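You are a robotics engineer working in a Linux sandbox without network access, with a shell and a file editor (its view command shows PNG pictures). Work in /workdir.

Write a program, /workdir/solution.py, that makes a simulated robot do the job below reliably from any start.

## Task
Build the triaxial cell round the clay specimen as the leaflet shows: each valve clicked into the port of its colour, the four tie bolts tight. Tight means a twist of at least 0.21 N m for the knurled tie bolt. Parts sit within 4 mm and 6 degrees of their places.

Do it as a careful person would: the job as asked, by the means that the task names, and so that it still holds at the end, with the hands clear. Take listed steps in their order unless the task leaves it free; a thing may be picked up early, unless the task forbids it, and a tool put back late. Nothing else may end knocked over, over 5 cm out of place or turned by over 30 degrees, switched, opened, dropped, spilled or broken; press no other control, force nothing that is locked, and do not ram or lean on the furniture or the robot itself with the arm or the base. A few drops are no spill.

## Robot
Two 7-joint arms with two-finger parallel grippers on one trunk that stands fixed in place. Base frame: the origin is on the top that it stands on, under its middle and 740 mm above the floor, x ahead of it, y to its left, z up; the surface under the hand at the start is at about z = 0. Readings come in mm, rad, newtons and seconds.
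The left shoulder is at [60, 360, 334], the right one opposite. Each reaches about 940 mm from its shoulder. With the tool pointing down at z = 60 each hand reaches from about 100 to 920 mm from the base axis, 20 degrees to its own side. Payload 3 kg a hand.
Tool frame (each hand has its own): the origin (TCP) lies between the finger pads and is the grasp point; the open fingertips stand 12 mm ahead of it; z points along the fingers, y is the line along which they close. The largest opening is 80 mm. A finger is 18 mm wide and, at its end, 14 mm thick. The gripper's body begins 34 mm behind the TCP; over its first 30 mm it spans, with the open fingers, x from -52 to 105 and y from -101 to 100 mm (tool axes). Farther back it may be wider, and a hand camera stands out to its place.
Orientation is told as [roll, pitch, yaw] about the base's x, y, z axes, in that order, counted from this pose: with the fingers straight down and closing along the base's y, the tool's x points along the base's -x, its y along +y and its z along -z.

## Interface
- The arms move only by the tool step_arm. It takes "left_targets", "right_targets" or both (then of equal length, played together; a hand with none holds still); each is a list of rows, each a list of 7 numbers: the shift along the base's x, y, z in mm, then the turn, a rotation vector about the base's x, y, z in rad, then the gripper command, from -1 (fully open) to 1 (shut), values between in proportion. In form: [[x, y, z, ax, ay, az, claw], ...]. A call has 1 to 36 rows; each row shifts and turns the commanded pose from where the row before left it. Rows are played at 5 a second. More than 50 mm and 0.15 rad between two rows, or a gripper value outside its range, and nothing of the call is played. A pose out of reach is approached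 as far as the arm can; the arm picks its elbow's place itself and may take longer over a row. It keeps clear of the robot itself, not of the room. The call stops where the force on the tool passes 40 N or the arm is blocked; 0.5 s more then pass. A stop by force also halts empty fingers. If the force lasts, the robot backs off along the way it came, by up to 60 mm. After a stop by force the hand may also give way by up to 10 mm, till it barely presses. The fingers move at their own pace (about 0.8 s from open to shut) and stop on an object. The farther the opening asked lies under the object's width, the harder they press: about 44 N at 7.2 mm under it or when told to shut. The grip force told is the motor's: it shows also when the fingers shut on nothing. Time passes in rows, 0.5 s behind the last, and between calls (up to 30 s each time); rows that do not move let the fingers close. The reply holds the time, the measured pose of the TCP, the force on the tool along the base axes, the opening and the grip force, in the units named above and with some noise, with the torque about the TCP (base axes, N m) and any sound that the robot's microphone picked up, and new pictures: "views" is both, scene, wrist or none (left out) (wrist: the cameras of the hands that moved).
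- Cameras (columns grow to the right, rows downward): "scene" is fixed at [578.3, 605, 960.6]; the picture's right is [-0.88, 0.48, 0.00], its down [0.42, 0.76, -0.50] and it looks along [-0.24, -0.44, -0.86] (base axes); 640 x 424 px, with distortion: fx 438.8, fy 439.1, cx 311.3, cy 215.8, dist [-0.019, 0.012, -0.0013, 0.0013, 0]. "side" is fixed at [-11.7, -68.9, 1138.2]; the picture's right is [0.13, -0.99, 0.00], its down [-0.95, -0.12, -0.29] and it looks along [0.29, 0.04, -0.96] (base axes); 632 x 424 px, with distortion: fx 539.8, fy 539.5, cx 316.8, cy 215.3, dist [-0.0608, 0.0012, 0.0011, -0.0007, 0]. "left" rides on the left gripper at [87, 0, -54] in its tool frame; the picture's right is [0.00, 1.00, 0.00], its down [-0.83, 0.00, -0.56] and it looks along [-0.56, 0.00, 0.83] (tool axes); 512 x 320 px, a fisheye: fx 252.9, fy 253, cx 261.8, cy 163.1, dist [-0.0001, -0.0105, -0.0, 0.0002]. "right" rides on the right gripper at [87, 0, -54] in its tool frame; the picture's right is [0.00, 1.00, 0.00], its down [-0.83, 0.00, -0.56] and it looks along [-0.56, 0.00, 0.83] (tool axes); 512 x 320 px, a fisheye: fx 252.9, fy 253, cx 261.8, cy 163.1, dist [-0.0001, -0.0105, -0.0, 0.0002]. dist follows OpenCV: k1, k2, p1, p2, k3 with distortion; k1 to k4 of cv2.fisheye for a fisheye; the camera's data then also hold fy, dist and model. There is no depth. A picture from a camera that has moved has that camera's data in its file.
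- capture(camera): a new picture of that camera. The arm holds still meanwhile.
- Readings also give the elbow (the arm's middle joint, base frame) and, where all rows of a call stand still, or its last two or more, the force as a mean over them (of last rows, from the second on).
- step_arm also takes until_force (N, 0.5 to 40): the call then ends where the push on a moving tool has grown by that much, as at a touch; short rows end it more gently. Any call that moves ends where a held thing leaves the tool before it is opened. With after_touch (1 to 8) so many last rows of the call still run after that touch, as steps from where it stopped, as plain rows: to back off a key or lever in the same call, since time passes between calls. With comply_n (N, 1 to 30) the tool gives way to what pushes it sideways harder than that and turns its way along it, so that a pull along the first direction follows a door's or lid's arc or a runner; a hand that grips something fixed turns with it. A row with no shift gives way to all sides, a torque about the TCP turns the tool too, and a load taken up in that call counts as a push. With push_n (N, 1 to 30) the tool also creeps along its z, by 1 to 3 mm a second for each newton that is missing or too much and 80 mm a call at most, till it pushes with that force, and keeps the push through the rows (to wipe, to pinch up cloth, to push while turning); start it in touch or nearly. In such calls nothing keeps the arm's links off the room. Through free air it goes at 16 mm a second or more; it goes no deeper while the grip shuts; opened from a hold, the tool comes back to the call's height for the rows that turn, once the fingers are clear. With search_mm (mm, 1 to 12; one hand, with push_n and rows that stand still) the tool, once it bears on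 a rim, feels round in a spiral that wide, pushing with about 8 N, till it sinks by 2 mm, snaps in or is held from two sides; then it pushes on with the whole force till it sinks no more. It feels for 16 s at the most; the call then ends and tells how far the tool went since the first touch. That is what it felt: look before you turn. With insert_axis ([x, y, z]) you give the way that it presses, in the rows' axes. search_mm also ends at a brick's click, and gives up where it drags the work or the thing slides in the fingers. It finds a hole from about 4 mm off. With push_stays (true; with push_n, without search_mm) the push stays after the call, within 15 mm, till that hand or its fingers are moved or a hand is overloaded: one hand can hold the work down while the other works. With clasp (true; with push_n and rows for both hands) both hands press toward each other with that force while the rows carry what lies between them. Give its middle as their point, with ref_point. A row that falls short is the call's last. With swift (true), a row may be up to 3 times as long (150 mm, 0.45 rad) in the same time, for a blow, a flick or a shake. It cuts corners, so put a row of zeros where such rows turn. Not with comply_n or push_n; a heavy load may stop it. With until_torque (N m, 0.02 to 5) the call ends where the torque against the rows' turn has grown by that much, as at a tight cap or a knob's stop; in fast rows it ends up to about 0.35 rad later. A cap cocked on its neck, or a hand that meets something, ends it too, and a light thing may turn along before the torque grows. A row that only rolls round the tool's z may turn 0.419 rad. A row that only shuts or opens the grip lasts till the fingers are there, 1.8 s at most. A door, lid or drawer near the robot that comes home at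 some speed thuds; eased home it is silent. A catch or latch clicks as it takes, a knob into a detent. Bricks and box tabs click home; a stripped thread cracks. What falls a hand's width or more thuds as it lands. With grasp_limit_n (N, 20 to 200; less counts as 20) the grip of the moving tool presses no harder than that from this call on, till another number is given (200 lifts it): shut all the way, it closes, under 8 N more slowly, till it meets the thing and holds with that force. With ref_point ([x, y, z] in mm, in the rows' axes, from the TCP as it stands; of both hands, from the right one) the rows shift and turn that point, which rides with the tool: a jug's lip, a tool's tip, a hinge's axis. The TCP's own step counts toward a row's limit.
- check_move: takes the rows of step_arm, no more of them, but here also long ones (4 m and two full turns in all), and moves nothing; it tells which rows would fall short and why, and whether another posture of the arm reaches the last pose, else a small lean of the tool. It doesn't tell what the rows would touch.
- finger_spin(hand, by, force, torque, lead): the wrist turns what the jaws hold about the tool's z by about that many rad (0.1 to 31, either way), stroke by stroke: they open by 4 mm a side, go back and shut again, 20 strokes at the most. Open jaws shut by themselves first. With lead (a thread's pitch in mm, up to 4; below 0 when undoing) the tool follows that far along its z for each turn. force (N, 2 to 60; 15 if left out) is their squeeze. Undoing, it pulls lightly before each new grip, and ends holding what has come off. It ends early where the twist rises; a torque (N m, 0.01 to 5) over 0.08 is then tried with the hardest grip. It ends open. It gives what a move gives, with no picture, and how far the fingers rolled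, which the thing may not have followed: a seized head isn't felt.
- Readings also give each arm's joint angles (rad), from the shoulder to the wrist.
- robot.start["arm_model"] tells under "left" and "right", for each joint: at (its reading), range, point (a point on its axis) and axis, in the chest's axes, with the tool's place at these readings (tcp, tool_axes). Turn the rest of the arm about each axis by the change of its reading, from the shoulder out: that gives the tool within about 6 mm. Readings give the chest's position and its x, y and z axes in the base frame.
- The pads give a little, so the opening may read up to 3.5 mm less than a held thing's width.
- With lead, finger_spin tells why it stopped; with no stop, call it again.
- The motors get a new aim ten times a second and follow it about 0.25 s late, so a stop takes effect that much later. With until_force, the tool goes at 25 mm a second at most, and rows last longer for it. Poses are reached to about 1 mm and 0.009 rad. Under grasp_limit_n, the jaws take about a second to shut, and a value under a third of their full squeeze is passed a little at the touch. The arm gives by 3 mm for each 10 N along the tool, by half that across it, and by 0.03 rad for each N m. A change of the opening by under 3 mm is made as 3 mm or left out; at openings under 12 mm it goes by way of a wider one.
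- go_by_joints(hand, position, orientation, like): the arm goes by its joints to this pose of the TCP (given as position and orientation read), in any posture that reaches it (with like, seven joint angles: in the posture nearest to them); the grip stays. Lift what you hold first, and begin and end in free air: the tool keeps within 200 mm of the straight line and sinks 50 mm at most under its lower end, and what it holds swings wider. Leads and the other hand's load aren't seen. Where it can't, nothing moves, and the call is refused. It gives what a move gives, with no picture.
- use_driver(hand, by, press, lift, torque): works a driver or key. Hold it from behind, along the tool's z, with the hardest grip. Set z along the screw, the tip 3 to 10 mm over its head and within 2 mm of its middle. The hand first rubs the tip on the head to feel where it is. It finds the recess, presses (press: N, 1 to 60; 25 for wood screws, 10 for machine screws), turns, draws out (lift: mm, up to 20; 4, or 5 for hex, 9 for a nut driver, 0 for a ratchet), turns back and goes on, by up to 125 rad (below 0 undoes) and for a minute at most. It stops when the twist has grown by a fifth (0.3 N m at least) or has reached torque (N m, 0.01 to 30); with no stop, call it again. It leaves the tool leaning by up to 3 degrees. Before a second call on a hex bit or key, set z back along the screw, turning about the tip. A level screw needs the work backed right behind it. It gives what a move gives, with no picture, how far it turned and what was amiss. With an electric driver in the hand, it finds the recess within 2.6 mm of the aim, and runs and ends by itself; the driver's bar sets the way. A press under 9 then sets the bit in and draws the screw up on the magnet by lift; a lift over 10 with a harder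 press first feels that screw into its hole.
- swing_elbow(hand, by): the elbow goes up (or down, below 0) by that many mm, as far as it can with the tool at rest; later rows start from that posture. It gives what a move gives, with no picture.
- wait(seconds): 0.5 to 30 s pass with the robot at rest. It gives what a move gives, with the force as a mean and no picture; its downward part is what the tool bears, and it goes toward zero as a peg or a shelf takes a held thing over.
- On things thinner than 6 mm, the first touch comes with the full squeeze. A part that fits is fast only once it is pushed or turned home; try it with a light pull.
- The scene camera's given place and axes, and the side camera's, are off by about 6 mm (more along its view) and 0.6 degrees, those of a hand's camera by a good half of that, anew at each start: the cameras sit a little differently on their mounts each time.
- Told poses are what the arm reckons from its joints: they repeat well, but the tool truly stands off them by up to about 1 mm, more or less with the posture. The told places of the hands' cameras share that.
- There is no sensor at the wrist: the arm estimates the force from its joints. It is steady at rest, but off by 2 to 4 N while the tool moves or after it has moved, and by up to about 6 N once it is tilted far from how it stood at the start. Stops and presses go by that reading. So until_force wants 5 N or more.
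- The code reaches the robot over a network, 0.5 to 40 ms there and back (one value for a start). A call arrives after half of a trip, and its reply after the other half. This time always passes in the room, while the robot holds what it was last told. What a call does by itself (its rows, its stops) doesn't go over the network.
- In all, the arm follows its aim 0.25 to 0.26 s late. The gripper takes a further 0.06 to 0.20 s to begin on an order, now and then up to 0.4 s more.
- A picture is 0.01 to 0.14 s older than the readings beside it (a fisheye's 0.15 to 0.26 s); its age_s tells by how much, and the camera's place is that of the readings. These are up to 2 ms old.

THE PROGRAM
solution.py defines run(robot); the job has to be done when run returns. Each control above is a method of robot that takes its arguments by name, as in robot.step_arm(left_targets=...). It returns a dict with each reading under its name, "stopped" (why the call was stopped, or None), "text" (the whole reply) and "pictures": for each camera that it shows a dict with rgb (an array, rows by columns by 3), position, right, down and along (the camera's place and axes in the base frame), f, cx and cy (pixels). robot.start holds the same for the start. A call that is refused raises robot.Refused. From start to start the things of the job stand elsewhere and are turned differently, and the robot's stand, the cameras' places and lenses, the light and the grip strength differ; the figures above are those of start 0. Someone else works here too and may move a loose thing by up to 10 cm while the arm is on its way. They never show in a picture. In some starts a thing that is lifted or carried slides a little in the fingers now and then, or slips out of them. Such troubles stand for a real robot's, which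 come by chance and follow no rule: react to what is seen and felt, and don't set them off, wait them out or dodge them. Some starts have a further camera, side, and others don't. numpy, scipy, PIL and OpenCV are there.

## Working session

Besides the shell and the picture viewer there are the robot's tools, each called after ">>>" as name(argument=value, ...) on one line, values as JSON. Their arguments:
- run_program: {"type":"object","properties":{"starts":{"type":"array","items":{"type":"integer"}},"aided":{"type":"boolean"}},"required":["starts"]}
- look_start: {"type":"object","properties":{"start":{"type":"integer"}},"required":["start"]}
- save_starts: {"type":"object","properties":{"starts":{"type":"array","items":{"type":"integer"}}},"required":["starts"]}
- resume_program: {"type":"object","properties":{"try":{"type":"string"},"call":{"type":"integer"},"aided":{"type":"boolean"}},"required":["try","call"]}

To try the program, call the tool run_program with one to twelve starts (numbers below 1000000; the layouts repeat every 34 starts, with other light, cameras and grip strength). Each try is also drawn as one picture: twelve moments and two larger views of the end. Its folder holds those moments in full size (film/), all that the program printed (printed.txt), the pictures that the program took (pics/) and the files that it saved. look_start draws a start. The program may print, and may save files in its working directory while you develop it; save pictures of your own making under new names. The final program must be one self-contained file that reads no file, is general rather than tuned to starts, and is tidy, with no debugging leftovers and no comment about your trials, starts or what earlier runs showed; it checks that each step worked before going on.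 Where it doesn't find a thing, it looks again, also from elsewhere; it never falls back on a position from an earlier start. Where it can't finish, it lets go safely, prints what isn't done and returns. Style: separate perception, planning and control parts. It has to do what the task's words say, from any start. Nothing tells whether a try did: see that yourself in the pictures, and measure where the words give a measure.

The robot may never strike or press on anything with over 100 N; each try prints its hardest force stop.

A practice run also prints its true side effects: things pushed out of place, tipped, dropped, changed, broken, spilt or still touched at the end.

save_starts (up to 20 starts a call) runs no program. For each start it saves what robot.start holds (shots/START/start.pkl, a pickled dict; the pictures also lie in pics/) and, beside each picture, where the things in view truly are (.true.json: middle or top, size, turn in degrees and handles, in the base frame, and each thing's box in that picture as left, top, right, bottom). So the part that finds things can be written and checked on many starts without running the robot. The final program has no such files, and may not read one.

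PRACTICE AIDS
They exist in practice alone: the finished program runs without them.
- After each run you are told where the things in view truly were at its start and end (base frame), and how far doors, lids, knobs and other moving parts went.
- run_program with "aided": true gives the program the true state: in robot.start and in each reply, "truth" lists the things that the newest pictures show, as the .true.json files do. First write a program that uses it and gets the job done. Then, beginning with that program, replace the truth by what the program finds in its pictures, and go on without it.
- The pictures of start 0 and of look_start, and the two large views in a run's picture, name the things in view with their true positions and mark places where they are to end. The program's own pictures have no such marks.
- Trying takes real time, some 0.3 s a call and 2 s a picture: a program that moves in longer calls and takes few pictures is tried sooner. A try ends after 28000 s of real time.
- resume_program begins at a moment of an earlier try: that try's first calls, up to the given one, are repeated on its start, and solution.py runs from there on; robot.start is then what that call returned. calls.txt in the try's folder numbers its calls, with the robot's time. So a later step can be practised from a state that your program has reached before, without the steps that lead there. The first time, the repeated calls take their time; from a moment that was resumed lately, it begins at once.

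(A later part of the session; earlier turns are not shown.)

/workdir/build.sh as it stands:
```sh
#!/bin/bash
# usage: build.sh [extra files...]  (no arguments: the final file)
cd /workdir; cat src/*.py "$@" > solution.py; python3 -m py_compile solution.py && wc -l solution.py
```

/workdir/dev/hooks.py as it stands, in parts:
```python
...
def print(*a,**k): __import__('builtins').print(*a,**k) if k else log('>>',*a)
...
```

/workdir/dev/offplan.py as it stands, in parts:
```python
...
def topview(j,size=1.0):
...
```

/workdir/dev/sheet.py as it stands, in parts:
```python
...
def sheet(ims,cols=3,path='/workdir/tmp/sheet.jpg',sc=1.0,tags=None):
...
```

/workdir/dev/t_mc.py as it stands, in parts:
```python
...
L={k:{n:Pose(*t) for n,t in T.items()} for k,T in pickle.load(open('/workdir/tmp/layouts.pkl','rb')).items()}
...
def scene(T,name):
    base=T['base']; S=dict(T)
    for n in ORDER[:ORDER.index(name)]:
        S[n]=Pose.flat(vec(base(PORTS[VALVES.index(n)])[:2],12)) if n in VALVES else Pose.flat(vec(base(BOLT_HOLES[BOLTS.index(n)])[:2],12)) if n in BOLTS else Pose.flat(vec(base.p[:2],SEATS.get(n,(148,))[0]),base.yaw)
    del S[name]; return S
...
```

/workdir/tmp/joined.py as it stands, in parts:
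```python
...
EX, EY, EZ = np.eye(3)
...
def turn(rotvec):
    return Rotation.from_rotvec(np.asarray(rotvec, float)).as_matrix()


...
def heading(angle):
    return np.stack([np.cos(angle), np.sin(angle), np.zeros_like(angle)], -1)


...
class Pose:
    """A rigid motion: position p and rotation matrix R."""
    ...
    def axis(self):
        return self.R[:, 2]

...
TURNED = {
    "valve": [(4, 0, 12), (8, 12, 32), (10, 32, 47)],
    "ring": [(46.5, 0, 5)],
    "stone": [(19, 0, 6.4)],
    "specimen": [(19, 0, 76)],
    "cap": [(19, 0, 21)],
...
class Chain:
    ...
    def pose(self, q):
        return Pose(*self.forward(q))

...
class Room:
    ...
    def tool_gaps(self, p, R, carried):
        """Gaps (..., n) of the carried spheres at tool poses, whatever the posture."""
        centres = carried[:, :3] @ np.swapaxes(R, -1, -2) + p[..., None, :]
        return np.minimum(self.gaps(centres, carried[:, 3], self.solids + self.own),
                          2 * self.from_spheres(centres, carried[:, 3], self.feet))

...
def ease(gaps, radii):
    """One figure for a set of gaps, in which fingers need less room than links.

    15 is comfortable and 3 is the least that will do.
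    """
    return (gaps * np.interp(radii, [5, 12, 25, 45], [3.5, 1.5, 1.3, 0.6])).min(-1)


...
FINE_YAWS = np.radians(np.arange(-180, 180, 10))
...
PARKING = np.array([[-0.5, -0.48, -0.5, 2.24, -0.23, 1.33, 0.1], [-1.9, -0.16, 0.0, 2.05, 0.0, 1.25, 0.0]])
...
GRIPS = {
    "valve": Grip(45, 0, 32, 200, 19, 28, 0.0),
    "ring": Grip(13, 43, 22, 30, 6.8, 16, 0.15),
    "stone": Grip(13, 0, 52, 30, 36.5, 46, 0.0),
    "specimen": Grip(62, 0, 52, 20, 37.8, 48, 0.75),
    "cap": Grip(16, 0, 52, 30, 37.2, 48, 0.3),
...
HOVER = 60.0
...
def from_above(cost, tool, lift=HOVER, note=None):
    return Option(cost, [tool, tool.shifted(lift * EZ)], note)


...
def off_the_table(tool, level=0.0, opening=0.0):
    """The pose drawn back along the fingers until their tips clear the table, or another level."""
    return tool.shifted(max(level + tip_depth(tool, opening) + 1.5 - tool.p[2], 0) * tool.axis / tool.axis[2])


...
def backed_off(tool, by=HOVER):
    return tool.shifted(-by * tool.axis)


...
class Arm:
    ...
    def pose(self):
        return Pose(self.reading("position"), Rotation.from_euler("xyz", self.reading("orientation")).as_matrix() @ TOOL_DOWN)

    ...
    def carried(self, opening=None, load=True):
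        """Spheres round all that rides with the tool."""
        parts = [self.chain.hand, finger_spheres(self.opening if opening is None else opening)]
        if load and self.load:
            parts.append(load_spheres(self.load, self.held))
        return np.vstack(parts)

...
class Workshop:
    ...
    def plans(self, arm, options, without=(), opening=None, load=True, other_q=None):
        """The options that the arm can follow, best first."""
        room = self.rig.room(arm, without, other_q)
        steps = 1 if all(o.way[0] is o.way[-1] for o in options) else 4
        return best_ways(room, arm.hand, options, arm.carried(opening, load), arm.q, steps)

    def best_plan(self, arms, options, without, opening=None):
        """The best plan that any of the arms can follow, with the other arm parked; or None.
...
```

```bash
cd /workdir/dev && cat > t_10.py <<'EOF'
from t_mc import *
from t_fit import topview,blockers
T=L[10]; n='anvil'; S=scene(T,n); j.things.clear(); j.things.update(S); j.things[n]=T[n]
im=topview(j,1.2); cv2.imwrite('/workdir/tmp/sheet.jpg',im); print(im.shape,T[n].p,T['bolt rack'].p,np.degrees(T['bolt rack'].yaw))
room=j.rig.room(j.arms[1],[n])
for s in room.own: print(s.pose.p.round(),s.half.round(),s.rounding)
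EOF
python3 t_10.py; ls -d ../runs/*start10 ../runs/*start44; cat ../src/f_plan.py | sed -n 1,130p
```

```text
(912, 1680, 3) [ 171.55 -362.86    0.  ] [ 336.23 -335.55    0.  ] -1.8748500799234895
[  60. -360.   40.] [ 0.  0. 40.] 72
[  60. -360.  150.] [  0.   0. 150.] 60
[ -13. -360.    9.] [88. 95.  9.] 0.0
[  -5. -360.   42.] [80. 72. 42.] 0.0
[   7. -360.   60.] [62. 60. 60.] 0.0
../runs/016_start44
def load_spheres(name, held):
    """Spheres round a part that the tool holds at the pose held."""
    kind = kind_of(name)
    if kind == "plate":
        parts = [beads([x, -46, 10], [x, 46, 10], 14, 1.3) for x in (-46, -15, 15, 46)]
    elif kind == "ring":
        parts = [np.c_[circle(43, 2.5, 16), np.full(16, 4.5)]]
    elif kind == "chamber":
        parts = [beads([0, 0, 46], [0, 0, 94], 48), np.c_[circle(38, 9, 16), np.full(16, 10)]]
    else:
        parts = []
        for radius, bottom, top in TURNED[kind]:
            if top - bottom >= 2 * radius:
                parts.append(beads([0, 0, bottom + radius], [0, 0, top - radius], radius * 1.2, 1.5))
            else:
                half = (top - bottom) / 2
                parts.append(np.c_[circle(radius - half, bottom + half, 8), np.full(8, half + 1)])
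    spheres = np.vstack(parts)
    return np.c_[held(spheres[:, :3]), spheres[:, 3]]


def robot_solids(chain):
    """The foot and column that an arm stands on."""
    foot = Pose([*chain.shoulder[:2], 0])
    shapes = [Solid.cylinder(72, 0, 80), Solid.cylinder(60, 0, 300), Solid.block((-160, 15), (-95, 95), (0, 18)),
              Solid.block((-145, 15), (-72, 72), (0, 85)), Solid.block((-115, 10), (-60, 60), (0, 120))]
    return [s.at(foot) for s in shapes]


def keep_out(chain):
    """Spheres round an arm's foot, which the robot does not let a hand enter."""
    return np.array([vec(chain.shoulder[:2], z, 103) for z in (73, 102, 131)])


MAST = [Solid.cylinder(46, 0, 85), Solid.block((-118, 74), (-30, 30), (80, 110)),
        Solid.cylinder(21, 0, 1000).at(Pose([-4, 0, 100], turn(-EY * 0.212)))]


class Room:
    """Tells how near one arm comes to everything else.  Gaps are capped at FAR."""

    FAR = 60.0
    LINK_MARGIN = 18.0

    def __init__(self, chain, other, other_spheres, solids, shunned):
        self.chain, self.shunned = chain, shunned
        self.own = robot_solids(chain)
        self.solids = solids + MAST + robot_solids(other)
        self.other = np.vstack([other_spheres, beads(other.shoulder * [1, 1, 0.2], other.shoulder, 56, 1.2)])
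        self.other[self.other[:, 3] > 40, 3] += self.LINK_MARGIN
        self.feet = [keep_out(chain), keep_out(other)]

    def gaps(self, centres, radii, solids):
        """Each sphere's distance from the solids."""
        gaps = np.full(centres.shape[:-1], self.FAR)
        radii = np.broadcast_to(radii, gaps.shape)
        low, high = (np.moveaxis(centres, -1, 0) + sign * (radii + self.FAR) for sign in (-1, 1))
        lowest, highest = low.reshape(3, -1).min(1, initial=np.inf), high.reshape(3, -1).max(1, initial=-np.inf)
        for solid in solids:
            extent = np.abs(solid.pose.R) @ (solid.half + solid.rounding * vec(1, 1, 0))
            first, last = solid.pose.p - extent, solid.pose.p + extent
            if (lowest < last).all() and (highest > first).all():
                near = (low[2] < last[2]) & (low[0] < last[0]) & (high[0] > first[0]) & (low[1] < last[1]) & (high[1] > first[1])
                gaps[near] = np.minimum(gaps[near], solid.distance(centres[near]) - radii[near])
        return gaps

    def from_spheres(self, centres, radii, groups):
        """Each sphere's distance from groups of other spheres."""
        gaps = np.full(centres.shape[:-1], self.FAR)
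        radii = np.broadcast_to(radii, gaps.shape)
        for group in groups:
            where, size = group[:, :3], group[:, 3]
            low, high = (where - size[:, None]).min(0) - self.FAR, (where + size[:, None]).max(0) + self.FAR
            near = ((centres + radii[..., None] > low) & (centres - radii[..., None] < high)).all(-1)
            if near.any():
                gaps[near] = np.minimum(gaps[near], (cdist(centres[near], where) - size).min(1) - radii[near])
        return gaps

    def tool_gaps(self, p, R, carried):
        """Gaps (..., n) of the carried spheres at tool poses, whatever the posture."""
        centres = carried[:, :3] @ np.swapaxes(R, -1, -2) + p[..., None, :]
        return np.minimum(self.gaps(centres, carried[:, 3], self.solids + self.own),
                          2 * self.from_spheres(centres, carried[:, 3], self.feet))

    def arm_gaps(self, q, carried):
        """Gaps (..., n) of the links' spheres, then of the carried ones."""
        chain = self.chain
        centres = chain.spheres(q, carried)
        radii = vec(chain.links[:, 3], carried[:, 3])
        link = vec(chain.link_of, np.full(len(carried), 6))
        gaps = np.minimum(self.gaps(centres, radii, self.solids), self.from_spheres(centres, radii, [self.other]))
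        gaps = np.minimum(gaps, 2 * self.from_spheres(centres, radii, self.feet))
        gaps[..., link == 0] = np.maximum(gaps[..., link == 0], self.FAR)
        outer, far = link >= 3, (link >= 4) & (radii > 12)
        gaps[..., outer] = np.minimum(gaps[..., outer], self.gaps(centres[..., outer, :], radii[outer], self.own))
        for k in np.flatnonzero(link <= 2):
            apart = norm(centres[..., far, :] - centres[..., k, None, :]) - radii[far] - radii[k]
            gaps[..., far] = np.minimum(gaps[..., far], apart + 10)
        lifted = np.flatnonzero(radii > 8)
        gaps[..., lifted] = np.minimum(gaps[..., lifted], centres[..., lifted, 2] - radii[lifted])
        return gaps, centres[..., 2] - radii


def ease(gaps, radii):
    """One figure for a set of gaps, in which fingers need less room than links.

    15 is comfortable and 3 is the least that will do.
    """
    return (gaps * np.interp(radii, [5, 12, 25, 45], [3.5, 1.5, 1.3, 0.6])).min(-1)


def crowding(clearance):
    return np.where(clearance < 3, np.inf, np.maximum(18 - clearance, 0) ** 2 / 25)


def between(way, count):
    """Positions and rotations at count steps along each leg of a way of poses."""
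    p, R = [way[0].p], [way[0].R]
    share = np.arange(1, count + 1)[:, None] / count
    for a, b in zip(way, way[1:]):
        twist = a.twist_to(b)
        p.extend(a.p + share * twist[:3])
        R.extend(turn(share * twist[3:]) @ a.R)
    return np.array(p), np.array(R)


# A way is a list of tool poses joined by straight moves.  It is entered at its last pose.
Option = namedtuple("Option", "cost way note")
Plan = namedtuple("Plan", "cost hand option entry inner")
ls: cannot access '../runs/*start10': No such file or directory
```

View /workdir/tmp/sheet.jpg

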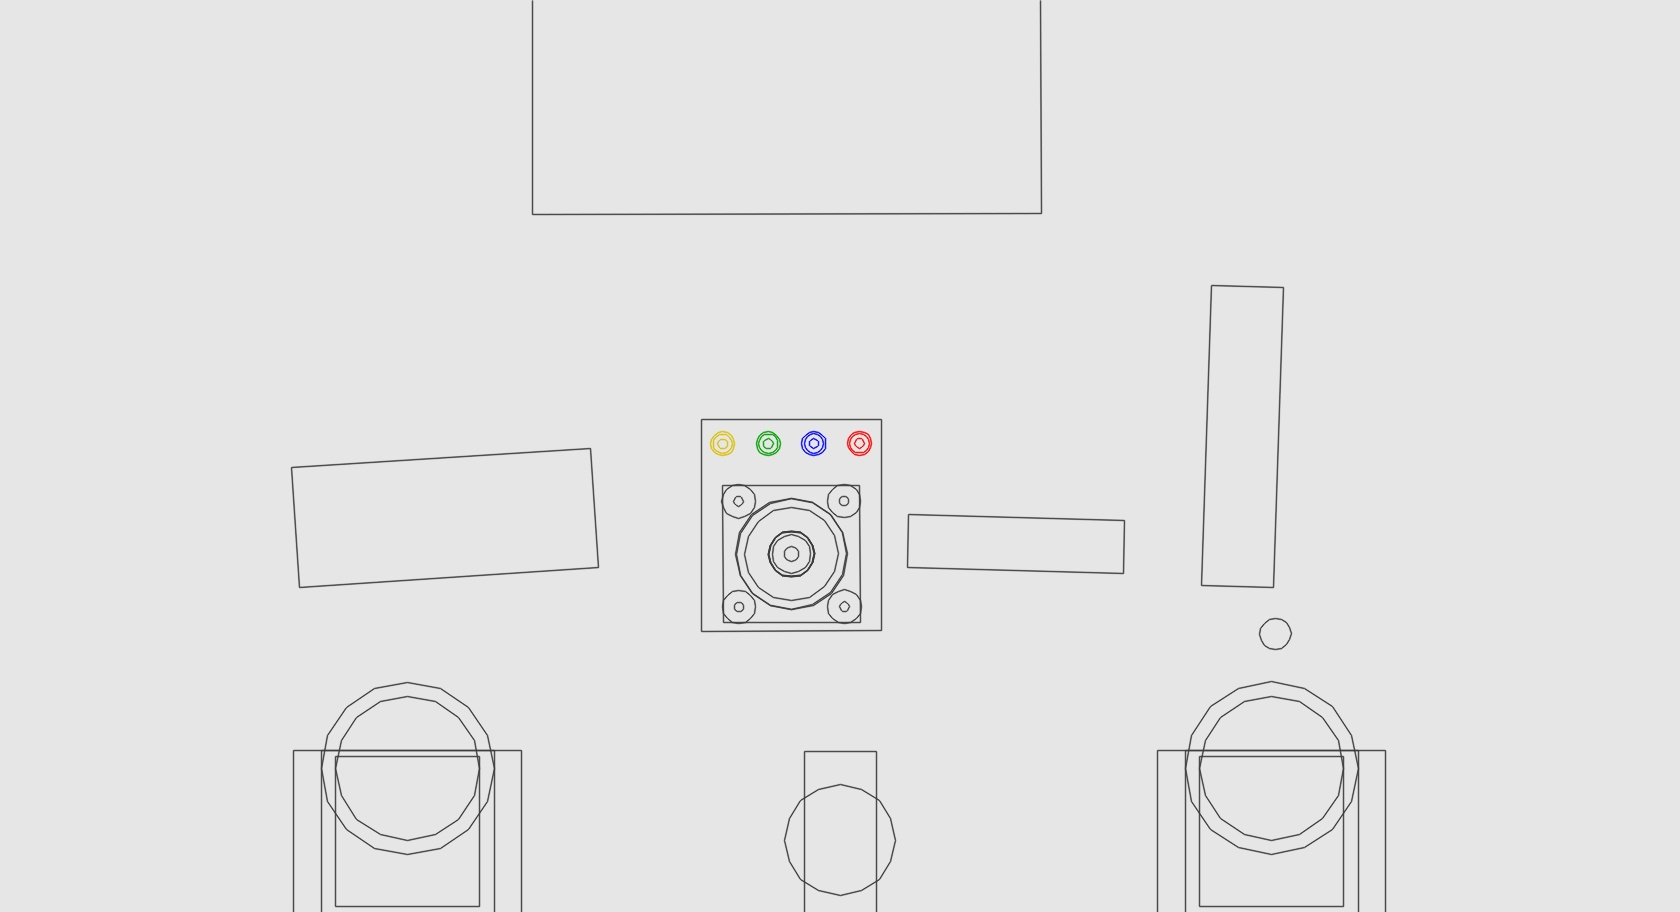

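```bash
cd /workdir/dev && sed -n 130,200p ../src/f_plan.py; cat > t_10.py <<'EOF'
from t_mc import *
T=L[10]; n='anvil'; S=scene(T,n); j.things.clear(); j.things.update(S); pose=j.things[n]=T[n]
def opts(name,pose,leans):
    kind=name; options=[]
    touched = pose((TURNED[kind][0][2] - 3.5) * EZ)
    for yaw,tilt,lean in itertools.product(FINE_YAWS,(0,0.3,-0.3, -0.45, -0.6, -0.75,0.5, 0.7, 0.85, 1.0),leans):
        t=Pose.tool(touched,yaw,tilt); t=Pose(t.p,turn(lean*heading(yaw))@t.R)
        tool=off_the_table(backed_off(t,6),0,GRIPS[kind].opening)
        options.append(from_above(6*abs(tilt)+15*abs(lean),tool,HOVER,GRIPS[kind]._replace(use='shift')))
    return options
for leans in((0.1,-0.1),(0.2,-0.2),(0.3,-0.3),(0.45,-0.45)):
    p=j.best_plan(j.arms,opts(n,pose,leans),[n])
    print(leans,p and (p.cost,p.hand,p.option.way[0].p,p.option.way[0].R.round(2)))
EOF
python3 t_10.py
```

```text
def follow(room, q, p, R, carried):
    """Costs of running through the poses (n, steps) from postures q, and the last postures."""
    chain = room.chain
    radii = vec(chain.links[:, 3], carried[:, 3])
    cost, worst = np.zeros(len(q)), np.full(len(q), np.inf)
    q = q.copy()
    for k in range(p.shape[1]):
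        live = np.flatnonzero(np.isfinite(cost))
        moved = chain.track(q[live], p[live, k], R[live, k])
        slack = chain.slack(moved)
        sound = (slack > 0.04) & (np.abs(moved - q[live]).max(-1) < 0.6) & (moved[:, 3] > 0.62)
        sound &= norm(chain.forward(moved)[0] - p[live, k]) < 1.5
        q[live] = moved
        worst[live] = np.minimum(worst[live], ease(room.arm_gaps(moved, carried)[0], radii))
        strain = 25 * np.maximum(0.3 - slack, 0) ** 2 + 6 * np.maximum(1.0 - moved[:, 3], 0) ** 2
        cost[live] = np.where(sound & (worst[live] >= 3), np.maximum(cost[live], strain), np.inf)
    return cost + crowding(worst), q


def same_pose(pose, p, R):
    return (norm(p - pose.p) < 12) & (np.abs(R - pose.R).max((-1, -2)) < 0.12)


def best_ways(room, hand, options, carried, now, steps=4, enough=3):
    """The cheapest options with postures for them, best first."""
    chain = room.chain
    if not options:
        return []
    p, R = map(np.array, zip(*(between(o.way, steps) for o in options)))
    own_cost = np.array([o.cost for o in options])
    bound = own_cost + crowding(ease(room.tool_gaps(p, R, carried), carried[:, 3]).min(-1))
    order = [k for k in np.argsort(bound, kind="stable") if np.isfinite(bound[k])]
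    plans = []
    for first in range(0, len(order), 12):
        batch = np.array(order[first:first + 12])
        if len(plans) >= enough and plans[0].cost < bound[batch[0]] + 1.5:
            break
        which, inner = chain.postures(p[batch, 0], R[batch, 0])
        keep = chain.slack(inner) > 0.04
        which, inner = batch[which[keep]], inner[keep]
        if not len(inner):
            continue
        cost, entry = follow(room, inner, p[which], R[which], carried)
        middle = (chain.low + chain.high) / 2
        cost += own_cost[which] + 0.25 * np.abs(entry - now).max(-1) + 0.1 * norm(entry - now)
        cost += 0.15 * ((inner - middle)[:, [0, 2, 4]] ** 2).sum(-1)
        for posture in room.shunned:
            cost += 8 * (np.minimum(norm(entry - posture), norm(inner - posture)) < 0.7)
            cost += 4 * same_pose(chain.pose(posture), p[which], R[which]).any(-1)
        for k in np.unique(which):
            best = min(np.flatnonzero(which == k), key=cost.__getitem__)
            if np.isfinite(cost[best]):
                plans.append(Plan(cost[best], hand, options[k], entry[best], inner[best]))
        plans.sort(key=lambda plan: plan.cost)
    return plans


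class Router:
    """Finds postures that lead from one posture to another by straight joint moves.

    The tool keeps well away from everything where it can, and near upright if asked.
    """

    # Tries, gap to keep, height to keep and lean allowed, from generous to tight.
    STAGES = ((40, 35, 160, 0.35), (80, 25, 120, 0.7), (500, 15, 60, 1.5))

    def __init__(self, room, start, goal, carried, upright, rng):
        self.room, self.chain, self.carried, self.upright, self.rng = room, room.chain, carried, upright, rng
        self.ends = np.array([start, goal])
(0.1, -0.1) None
(0.2, -0.2) None
(0.3, -0.3) None
(0.45, -0.45) None
```

```bash
cd /workdir/dev && cat >> t_10.py <<'EOF'
arm=j.arms[1]; room=j.rig.room(arm,[n],PARKING[0]); print(arm.chain.hand.round())
O=opts(n,pose,(0,0.1,-0.1,0.2,-0.2,0.3,-0.3,0.45,-0.45)); car=arm.carried(36,False)
p,R=map(np.array,zip(*((o.way[0].p,o.way[0].R) for o in O))); g=room.tool_gaps(p,R,car); e=ease(g,car[:,3])
from t_fit import blockers
for i in np.argsort(-e)[:10]:
    t=O[i].way[0]; w=(g[i]*np.interp(car[:,3],[5,12,25,45],[3.5,1.5,1.3,0.6])).argmin()
    print(round(e[i],1),t.p.round(),'axis',t.axis.round(2),'y',t.R[:,1].round(2),'worst',car[w].round(),t(car[w,:3]).round(),g[i,w].round(1),[len(j.plans(a,[O[i]],[n],36,False,PARKING[0])) for a in j.arms])
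EOF
python3 t_10.py; grep -rn "near the robot\|near its\|body" ../runs/05[789]*/log.txt | cut -c1-260 | head -8
```

```text
(0.1, -0.1) None
(0.2, -0.2) None
(0.3, -0.3) None
(0.45, -0.45) None
[[   0.  -82.  -58.   23.]
 [   0.  -62.  -58.   23.]
 [   0.  -41.  -58.   23.]
 [   0.  -20.  -58.   23.]
 [   0.    0.  -58.   23.]
 [   0.   20.  -58.   23.]
 [   0.   41.  -58.   23.]
 [   0.   62.  -58.   23.]
 [   0.   82.  -58.   23.]
 [   0.  -82.  -84.   23.]
 [   0.  -62.  -84.   23.]
 [   0.  -41.  -84.   23.]
 [   0.  -20.  -84.   23.]
 [   0.    0.  -84.   23.]
 [   0.   20.  -84.   23.]
 [   0.   41.  -84.   23.]
 [   0.   62.  -84.   23.]
 [   0.   82.  -84.   23.]
 [ -12.  -94.  -42.    9.]
 [ -12.  -81.  -42.    9.]
 [ -12.  -69.  -42.    9.]
 [ -12.  -56.  -42.    9.]
 [ -12.  -44.  -42.    9.]
 [ -12.  -31.  -42.    9.]
 [ -12.  -19.  -42.    9.]
 [ -12.   -6.  -42.    9.]
 [ -12.    6.  -42.    9.]
 [ -12.   19.  -42.    9.]
 [ -12.   31.  -42.    9.]
 [ -12.   44.  -42.    9.]
 [ -12.   56.  -42.    9.]
 [ -12.   69.  -42.    9.]
 [ -12.   81.  -42.    9.]
 [ -12.   94.  -42.    9.]
 [  12.  -94.  -42.    9.]
 [  12.  -81.  -42.    9.]
 [  12.  -69.  -42.    9.]
 [  12.  -56.  -42.    9.]
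 [  12.  -44.  -42.    9.]
 [  12.  -31.  -42.    9.]
 [  12.  -19.  -42.    9.]
 [  12.   -6.  -42.    9.]
 [  12.    6.  -42.    9.]
 [  12.   19.  -42.    9.]
 [  12.   31.  -42.    9.]
 [  12.   44.  -42.    9.]
 [  12.   56.  -42.    9.]
 [  12.   69.  -42.    9.]
 [  12.   81.  -42.    9.]
 [  12.   94.  -42.    9.]
 [   0.  -93.  -43.   10.]
 [   0.  -93.  -56.   10.]
 [   0.  -93.  -69.   10.]
 [   0.  -93.  -82.   10.]
 [   0.  -93.  -95.   10.]
 [   0.   93.  -43.   10.]
 [   0.   93.  -56.   10.]
 [   0.   93.  -69.   10.]
 [   0.   93.  -82.   10.]
 [   0.   93.  -95.   10.]
 [ -41.   -8.  -55.   14.]
 [ -41.    8.  -55.   14.]
 [ -41.   -8.  -72.   14.]
 [ -41.    8.  -72.   14.]
 [  92.   -4.  -60.   18.]
 [  92.    4.  -60.   18.]
 [  82.    0.  -70.   15.]
 [  70.    0.  -77.   15.]
 [  58.    0.  -84.   15.]
 [  47.    0.  -91.   15.]
 [  35.    0.  -98.   15.]
 [   0.    0. -122.   47.]
 [   0.    0. -141.   47.]
 [   0.    0. -160.   47.]
 [   0.  -70. -126.   25.]
 [   0.  -46. -126.   25.]
 [   0.  -22. -126.   25.]
 [   0.    2. -126.   25.]
 [   0.   26. -126.   25.]
 [   0.   50. -126.   25.]
 [   0.   74. -126.   25.]
 [   0.  -98.  -85.   14.]
 [   0.  -98. -102.   14.]
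 [   0.  -98. -118.   14.]]
0.7 [ 181. -372.   30.] axis [-0.53  0.53 -0.66] y [-0.31 -0.85 -0.43] worst [  0. -31. -18.  12.] [ 200. -355.   55.] 0.4 [0, 0]
0.1 [ 179. -370.   30.] axis [-0.49  0.45 -0.74] y [-0.16 -0.89 -0.43] worst [-41.  -8. -55.  14.] [ 172. -392.   95.] 0.1 [0, 0]
-0.9 [ 179. -373.   30.] axis [-0.43  0.62 -0.66] y [-0.45 -0.78 -0.43] worst [  0. -31. -18.  12.] [ 201. -360.   55.] -0.5 [0, 0]
-5.7 [ 177. -367.   26.] axis [-0.57  0.44 -0.7 ] y [-0.33 -0.9  -0.3 ] worst [ 12. -31. -42.   9.] [ 221. -358.   57.] -2.4 [0, 0]
-6.6 [ 182. -370.   30.] axis [-0.62  0.43 -0.66] y [-0.16 -0.89 -0.43] worst [ 92.  -4. -60.  18.] [ 291. -377.   15.] -4.7 [0, 0]
-7.3 [ 177. -368.   26.] axis [-0.48  0.53 -0.7 ] y [-0.48 -0.83 -0.3 ] worst [  0. -33. -24.  12.] [ 204. -354.   52.] -4.5 [0, 0]
-11.0 [ 176. -366.   26.] axis [-0.51  0.34 -0.79] y [-0.17 -0.94 -0.3 ] worst [-41.  -8. -55.  14.] [ 171. -378.   94.] -7.5 [0, 0]
-13.3 [ 188. -371.   29.] axis [-0.79  0.38 -0.49] y [0.16 0.89 0.43] worst [  0.  31. -18.  12.] [ 207. -350.   51.] -8.1 [0, 0]
-14.2 [ 178. -371.   30.] axis [-0.41  0.53 -0.74] y [-0.31 -0.85 -0.43] worst [-41.  -8. -55.  14.] [ 167. -391.   95.] -9.7 [0, 0]
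-14.4 [ 178. -366.   26.] axis [-0.63  0.33 -0.7 ] y [-0.17 -0.94 -0.3 ] worst [ 12. -19. -42.   9.] [ 217. -362.   53.] -6.1 [0, 0]
../runs/059_start31/log.txt:440:[2066.6]     step_arm {} R p=[243.9, -322.8, 71.2] F=[-0.1, 0.4, -0.4] Tz=0.07 w=39.6 g=0.0 @ 3 (right hand): the arm was blocked (arm near the robot's body); the commanded pose is now the measured one
../runs/059_start31/log.txt:441:[2066.6] >> Trouble: the right hand was stopped: stopped in row 3 (right hand): the arm was blocked (arm near the robot's body); the commanded pose is now the measured one.
../runs/059_start31/log.txt:629:[2848.8]     step_arm {} L p=[225.2, 403.1, 68.1] F=[0.5, 1.4, -0.9] Tz=0.05 w=23.5 g=0.0 @ 4 (left hand): the arm was blocked (arm near the robot's body); the commanded pose is now the measured one
../runs/059_start31/log.txt:630:[2848.8] >> Trouble: the left hand was stopped: stopped in row 4 (left hand): the arm was blocked (arm near the robot's body); the commanded pose is now the measured one.
../runs/059_start31/log.txt:636:[2864.6]     step_arm {} L p=[190.4, 477.7, 109.6] F=[-0.2, 3.4, -1.1] Tz=-0.05 w=23.5 g=0.0 left hand out of reach, approached as far as the arm can: row 2 (row 2: the arm would meet the robot's body; short by 6.0 mm and 0.017 
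../runs/059_start31/log.txt:637:[2865.4]     step_arm {} L p=[190.6, 477.9, 109.6] F=[-0.3, 3.5, -0.8] Tz=-0.03 w=23.5 g=0.0 left hand out of reach, approached as far as the arm can: row 1 (row 1: the arm would meet the robot's body; short by 19.0 mm and 0.052
../runs/059_start31/log.txt:644:[2890.7]     step_arm {} L p=[223.9, 393.9, 105.8] F=[-0.3, 1.2, -0.5] Tz=0.05 w=23.5 g=0.1 left hand out of reach, approached as far as the arm can: row 4 (row 4: the arm would meet the robot's body; short by 7.0 mm and 0.017 r
../runs/059_start31/log.txt:645:[2891.5]     step_arm {} L p=[224.0, 393.8, 105.9] F=[-0.2, 1.3, -0.5] Tz=0.06 w=23.5 g=0.0 left hand out of reach, approached as far as the arm can: row 1 (row 1: the arm would meet the robot's body; short by 7.0 mm and 0.017 r
```

```bash
cd /workdir && cp -r src tmp/src_060 && cat tmp/x.py && ./build.sh dev/hooks.py tmp/x.py && df -h /workdir | tail -1
```

```text
traced(Workshop,'calibrate',lambda s,f,arm:f"{arm.hand} q{f.quality:.2f} {f.pose.p} {np.degrees(f.pose.yaw):.2f} {arm.eye.correction.p} {np.degrees(rotvec_of(arm.eye.correction.R))}")
traced(Workshop,'reach_for',lambda s,r,n,f,a: f"{n} {f.__name__} {r[1].hand} cost {r[1].cost:.1f} own {r[1].option.cost:.1f} park {r[1].parked[0]} able {[a.hand for a in s.able]}")
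traced(Workshop,'laying_plan',lambda s,p,a: f"{p.hand} cost {p.cost:.1f} at {p.option.way[0].p}")
for n in('fit_valve','set_aside','stack','hand_over','insert_bolt','run_down','draw_tight','fit_piston','fit_anvil','seek','recover','shove'): traced(Builder,n)
traced(Builder,'draw_tight',lambda s,r,*a,**k:f'angle {r:.2f} z {s.things[a[0]].p[2]:.1f} '+str([(t['centre'],t['yaw']) for t in s.rig.reply.get('truth') or [] if t['name'].startswith('knur')]))
traced(Builder,'lower',lambda s,r,arm,tool,*a,**k:f'short {r:.1f} end off {(arm.pose(arm.held.p)-tool(arm.held.p)).round(1)} end {arm.pose(arm.held.p).round(1)}')
traced(Builder,'dab',lambda s,r,*a,**k:f'in at {r}')
traced(Arm,'starts_thread',lambda s,r,*a:f'{r} {state(s)}')
traced(Arm,'wind',lambda a,r,*x:f'{r[0]:.2f} {r[1]} '+str([(t['centre'][2],t['yaw']) for t in a.rig.reply.get('truth') or [] if t['name'].startswith('knur')]))
traced(Builder,'press',lambda s,r,arm,tool,*a:f'{r} {state(arm)} short {arm.pose.p[2]-tool.p[2]:.1f}')
traced(Builder,'inspect',lambda s,r,n,view,*a:f'{n} ok')
traced(Builder,'gauge',lambda s,r,arm,*a:f'{r:.1f} held {arm.held.p}')
2997 solution.py
/dev/vda        252G  7.0G   75G   9% /
```

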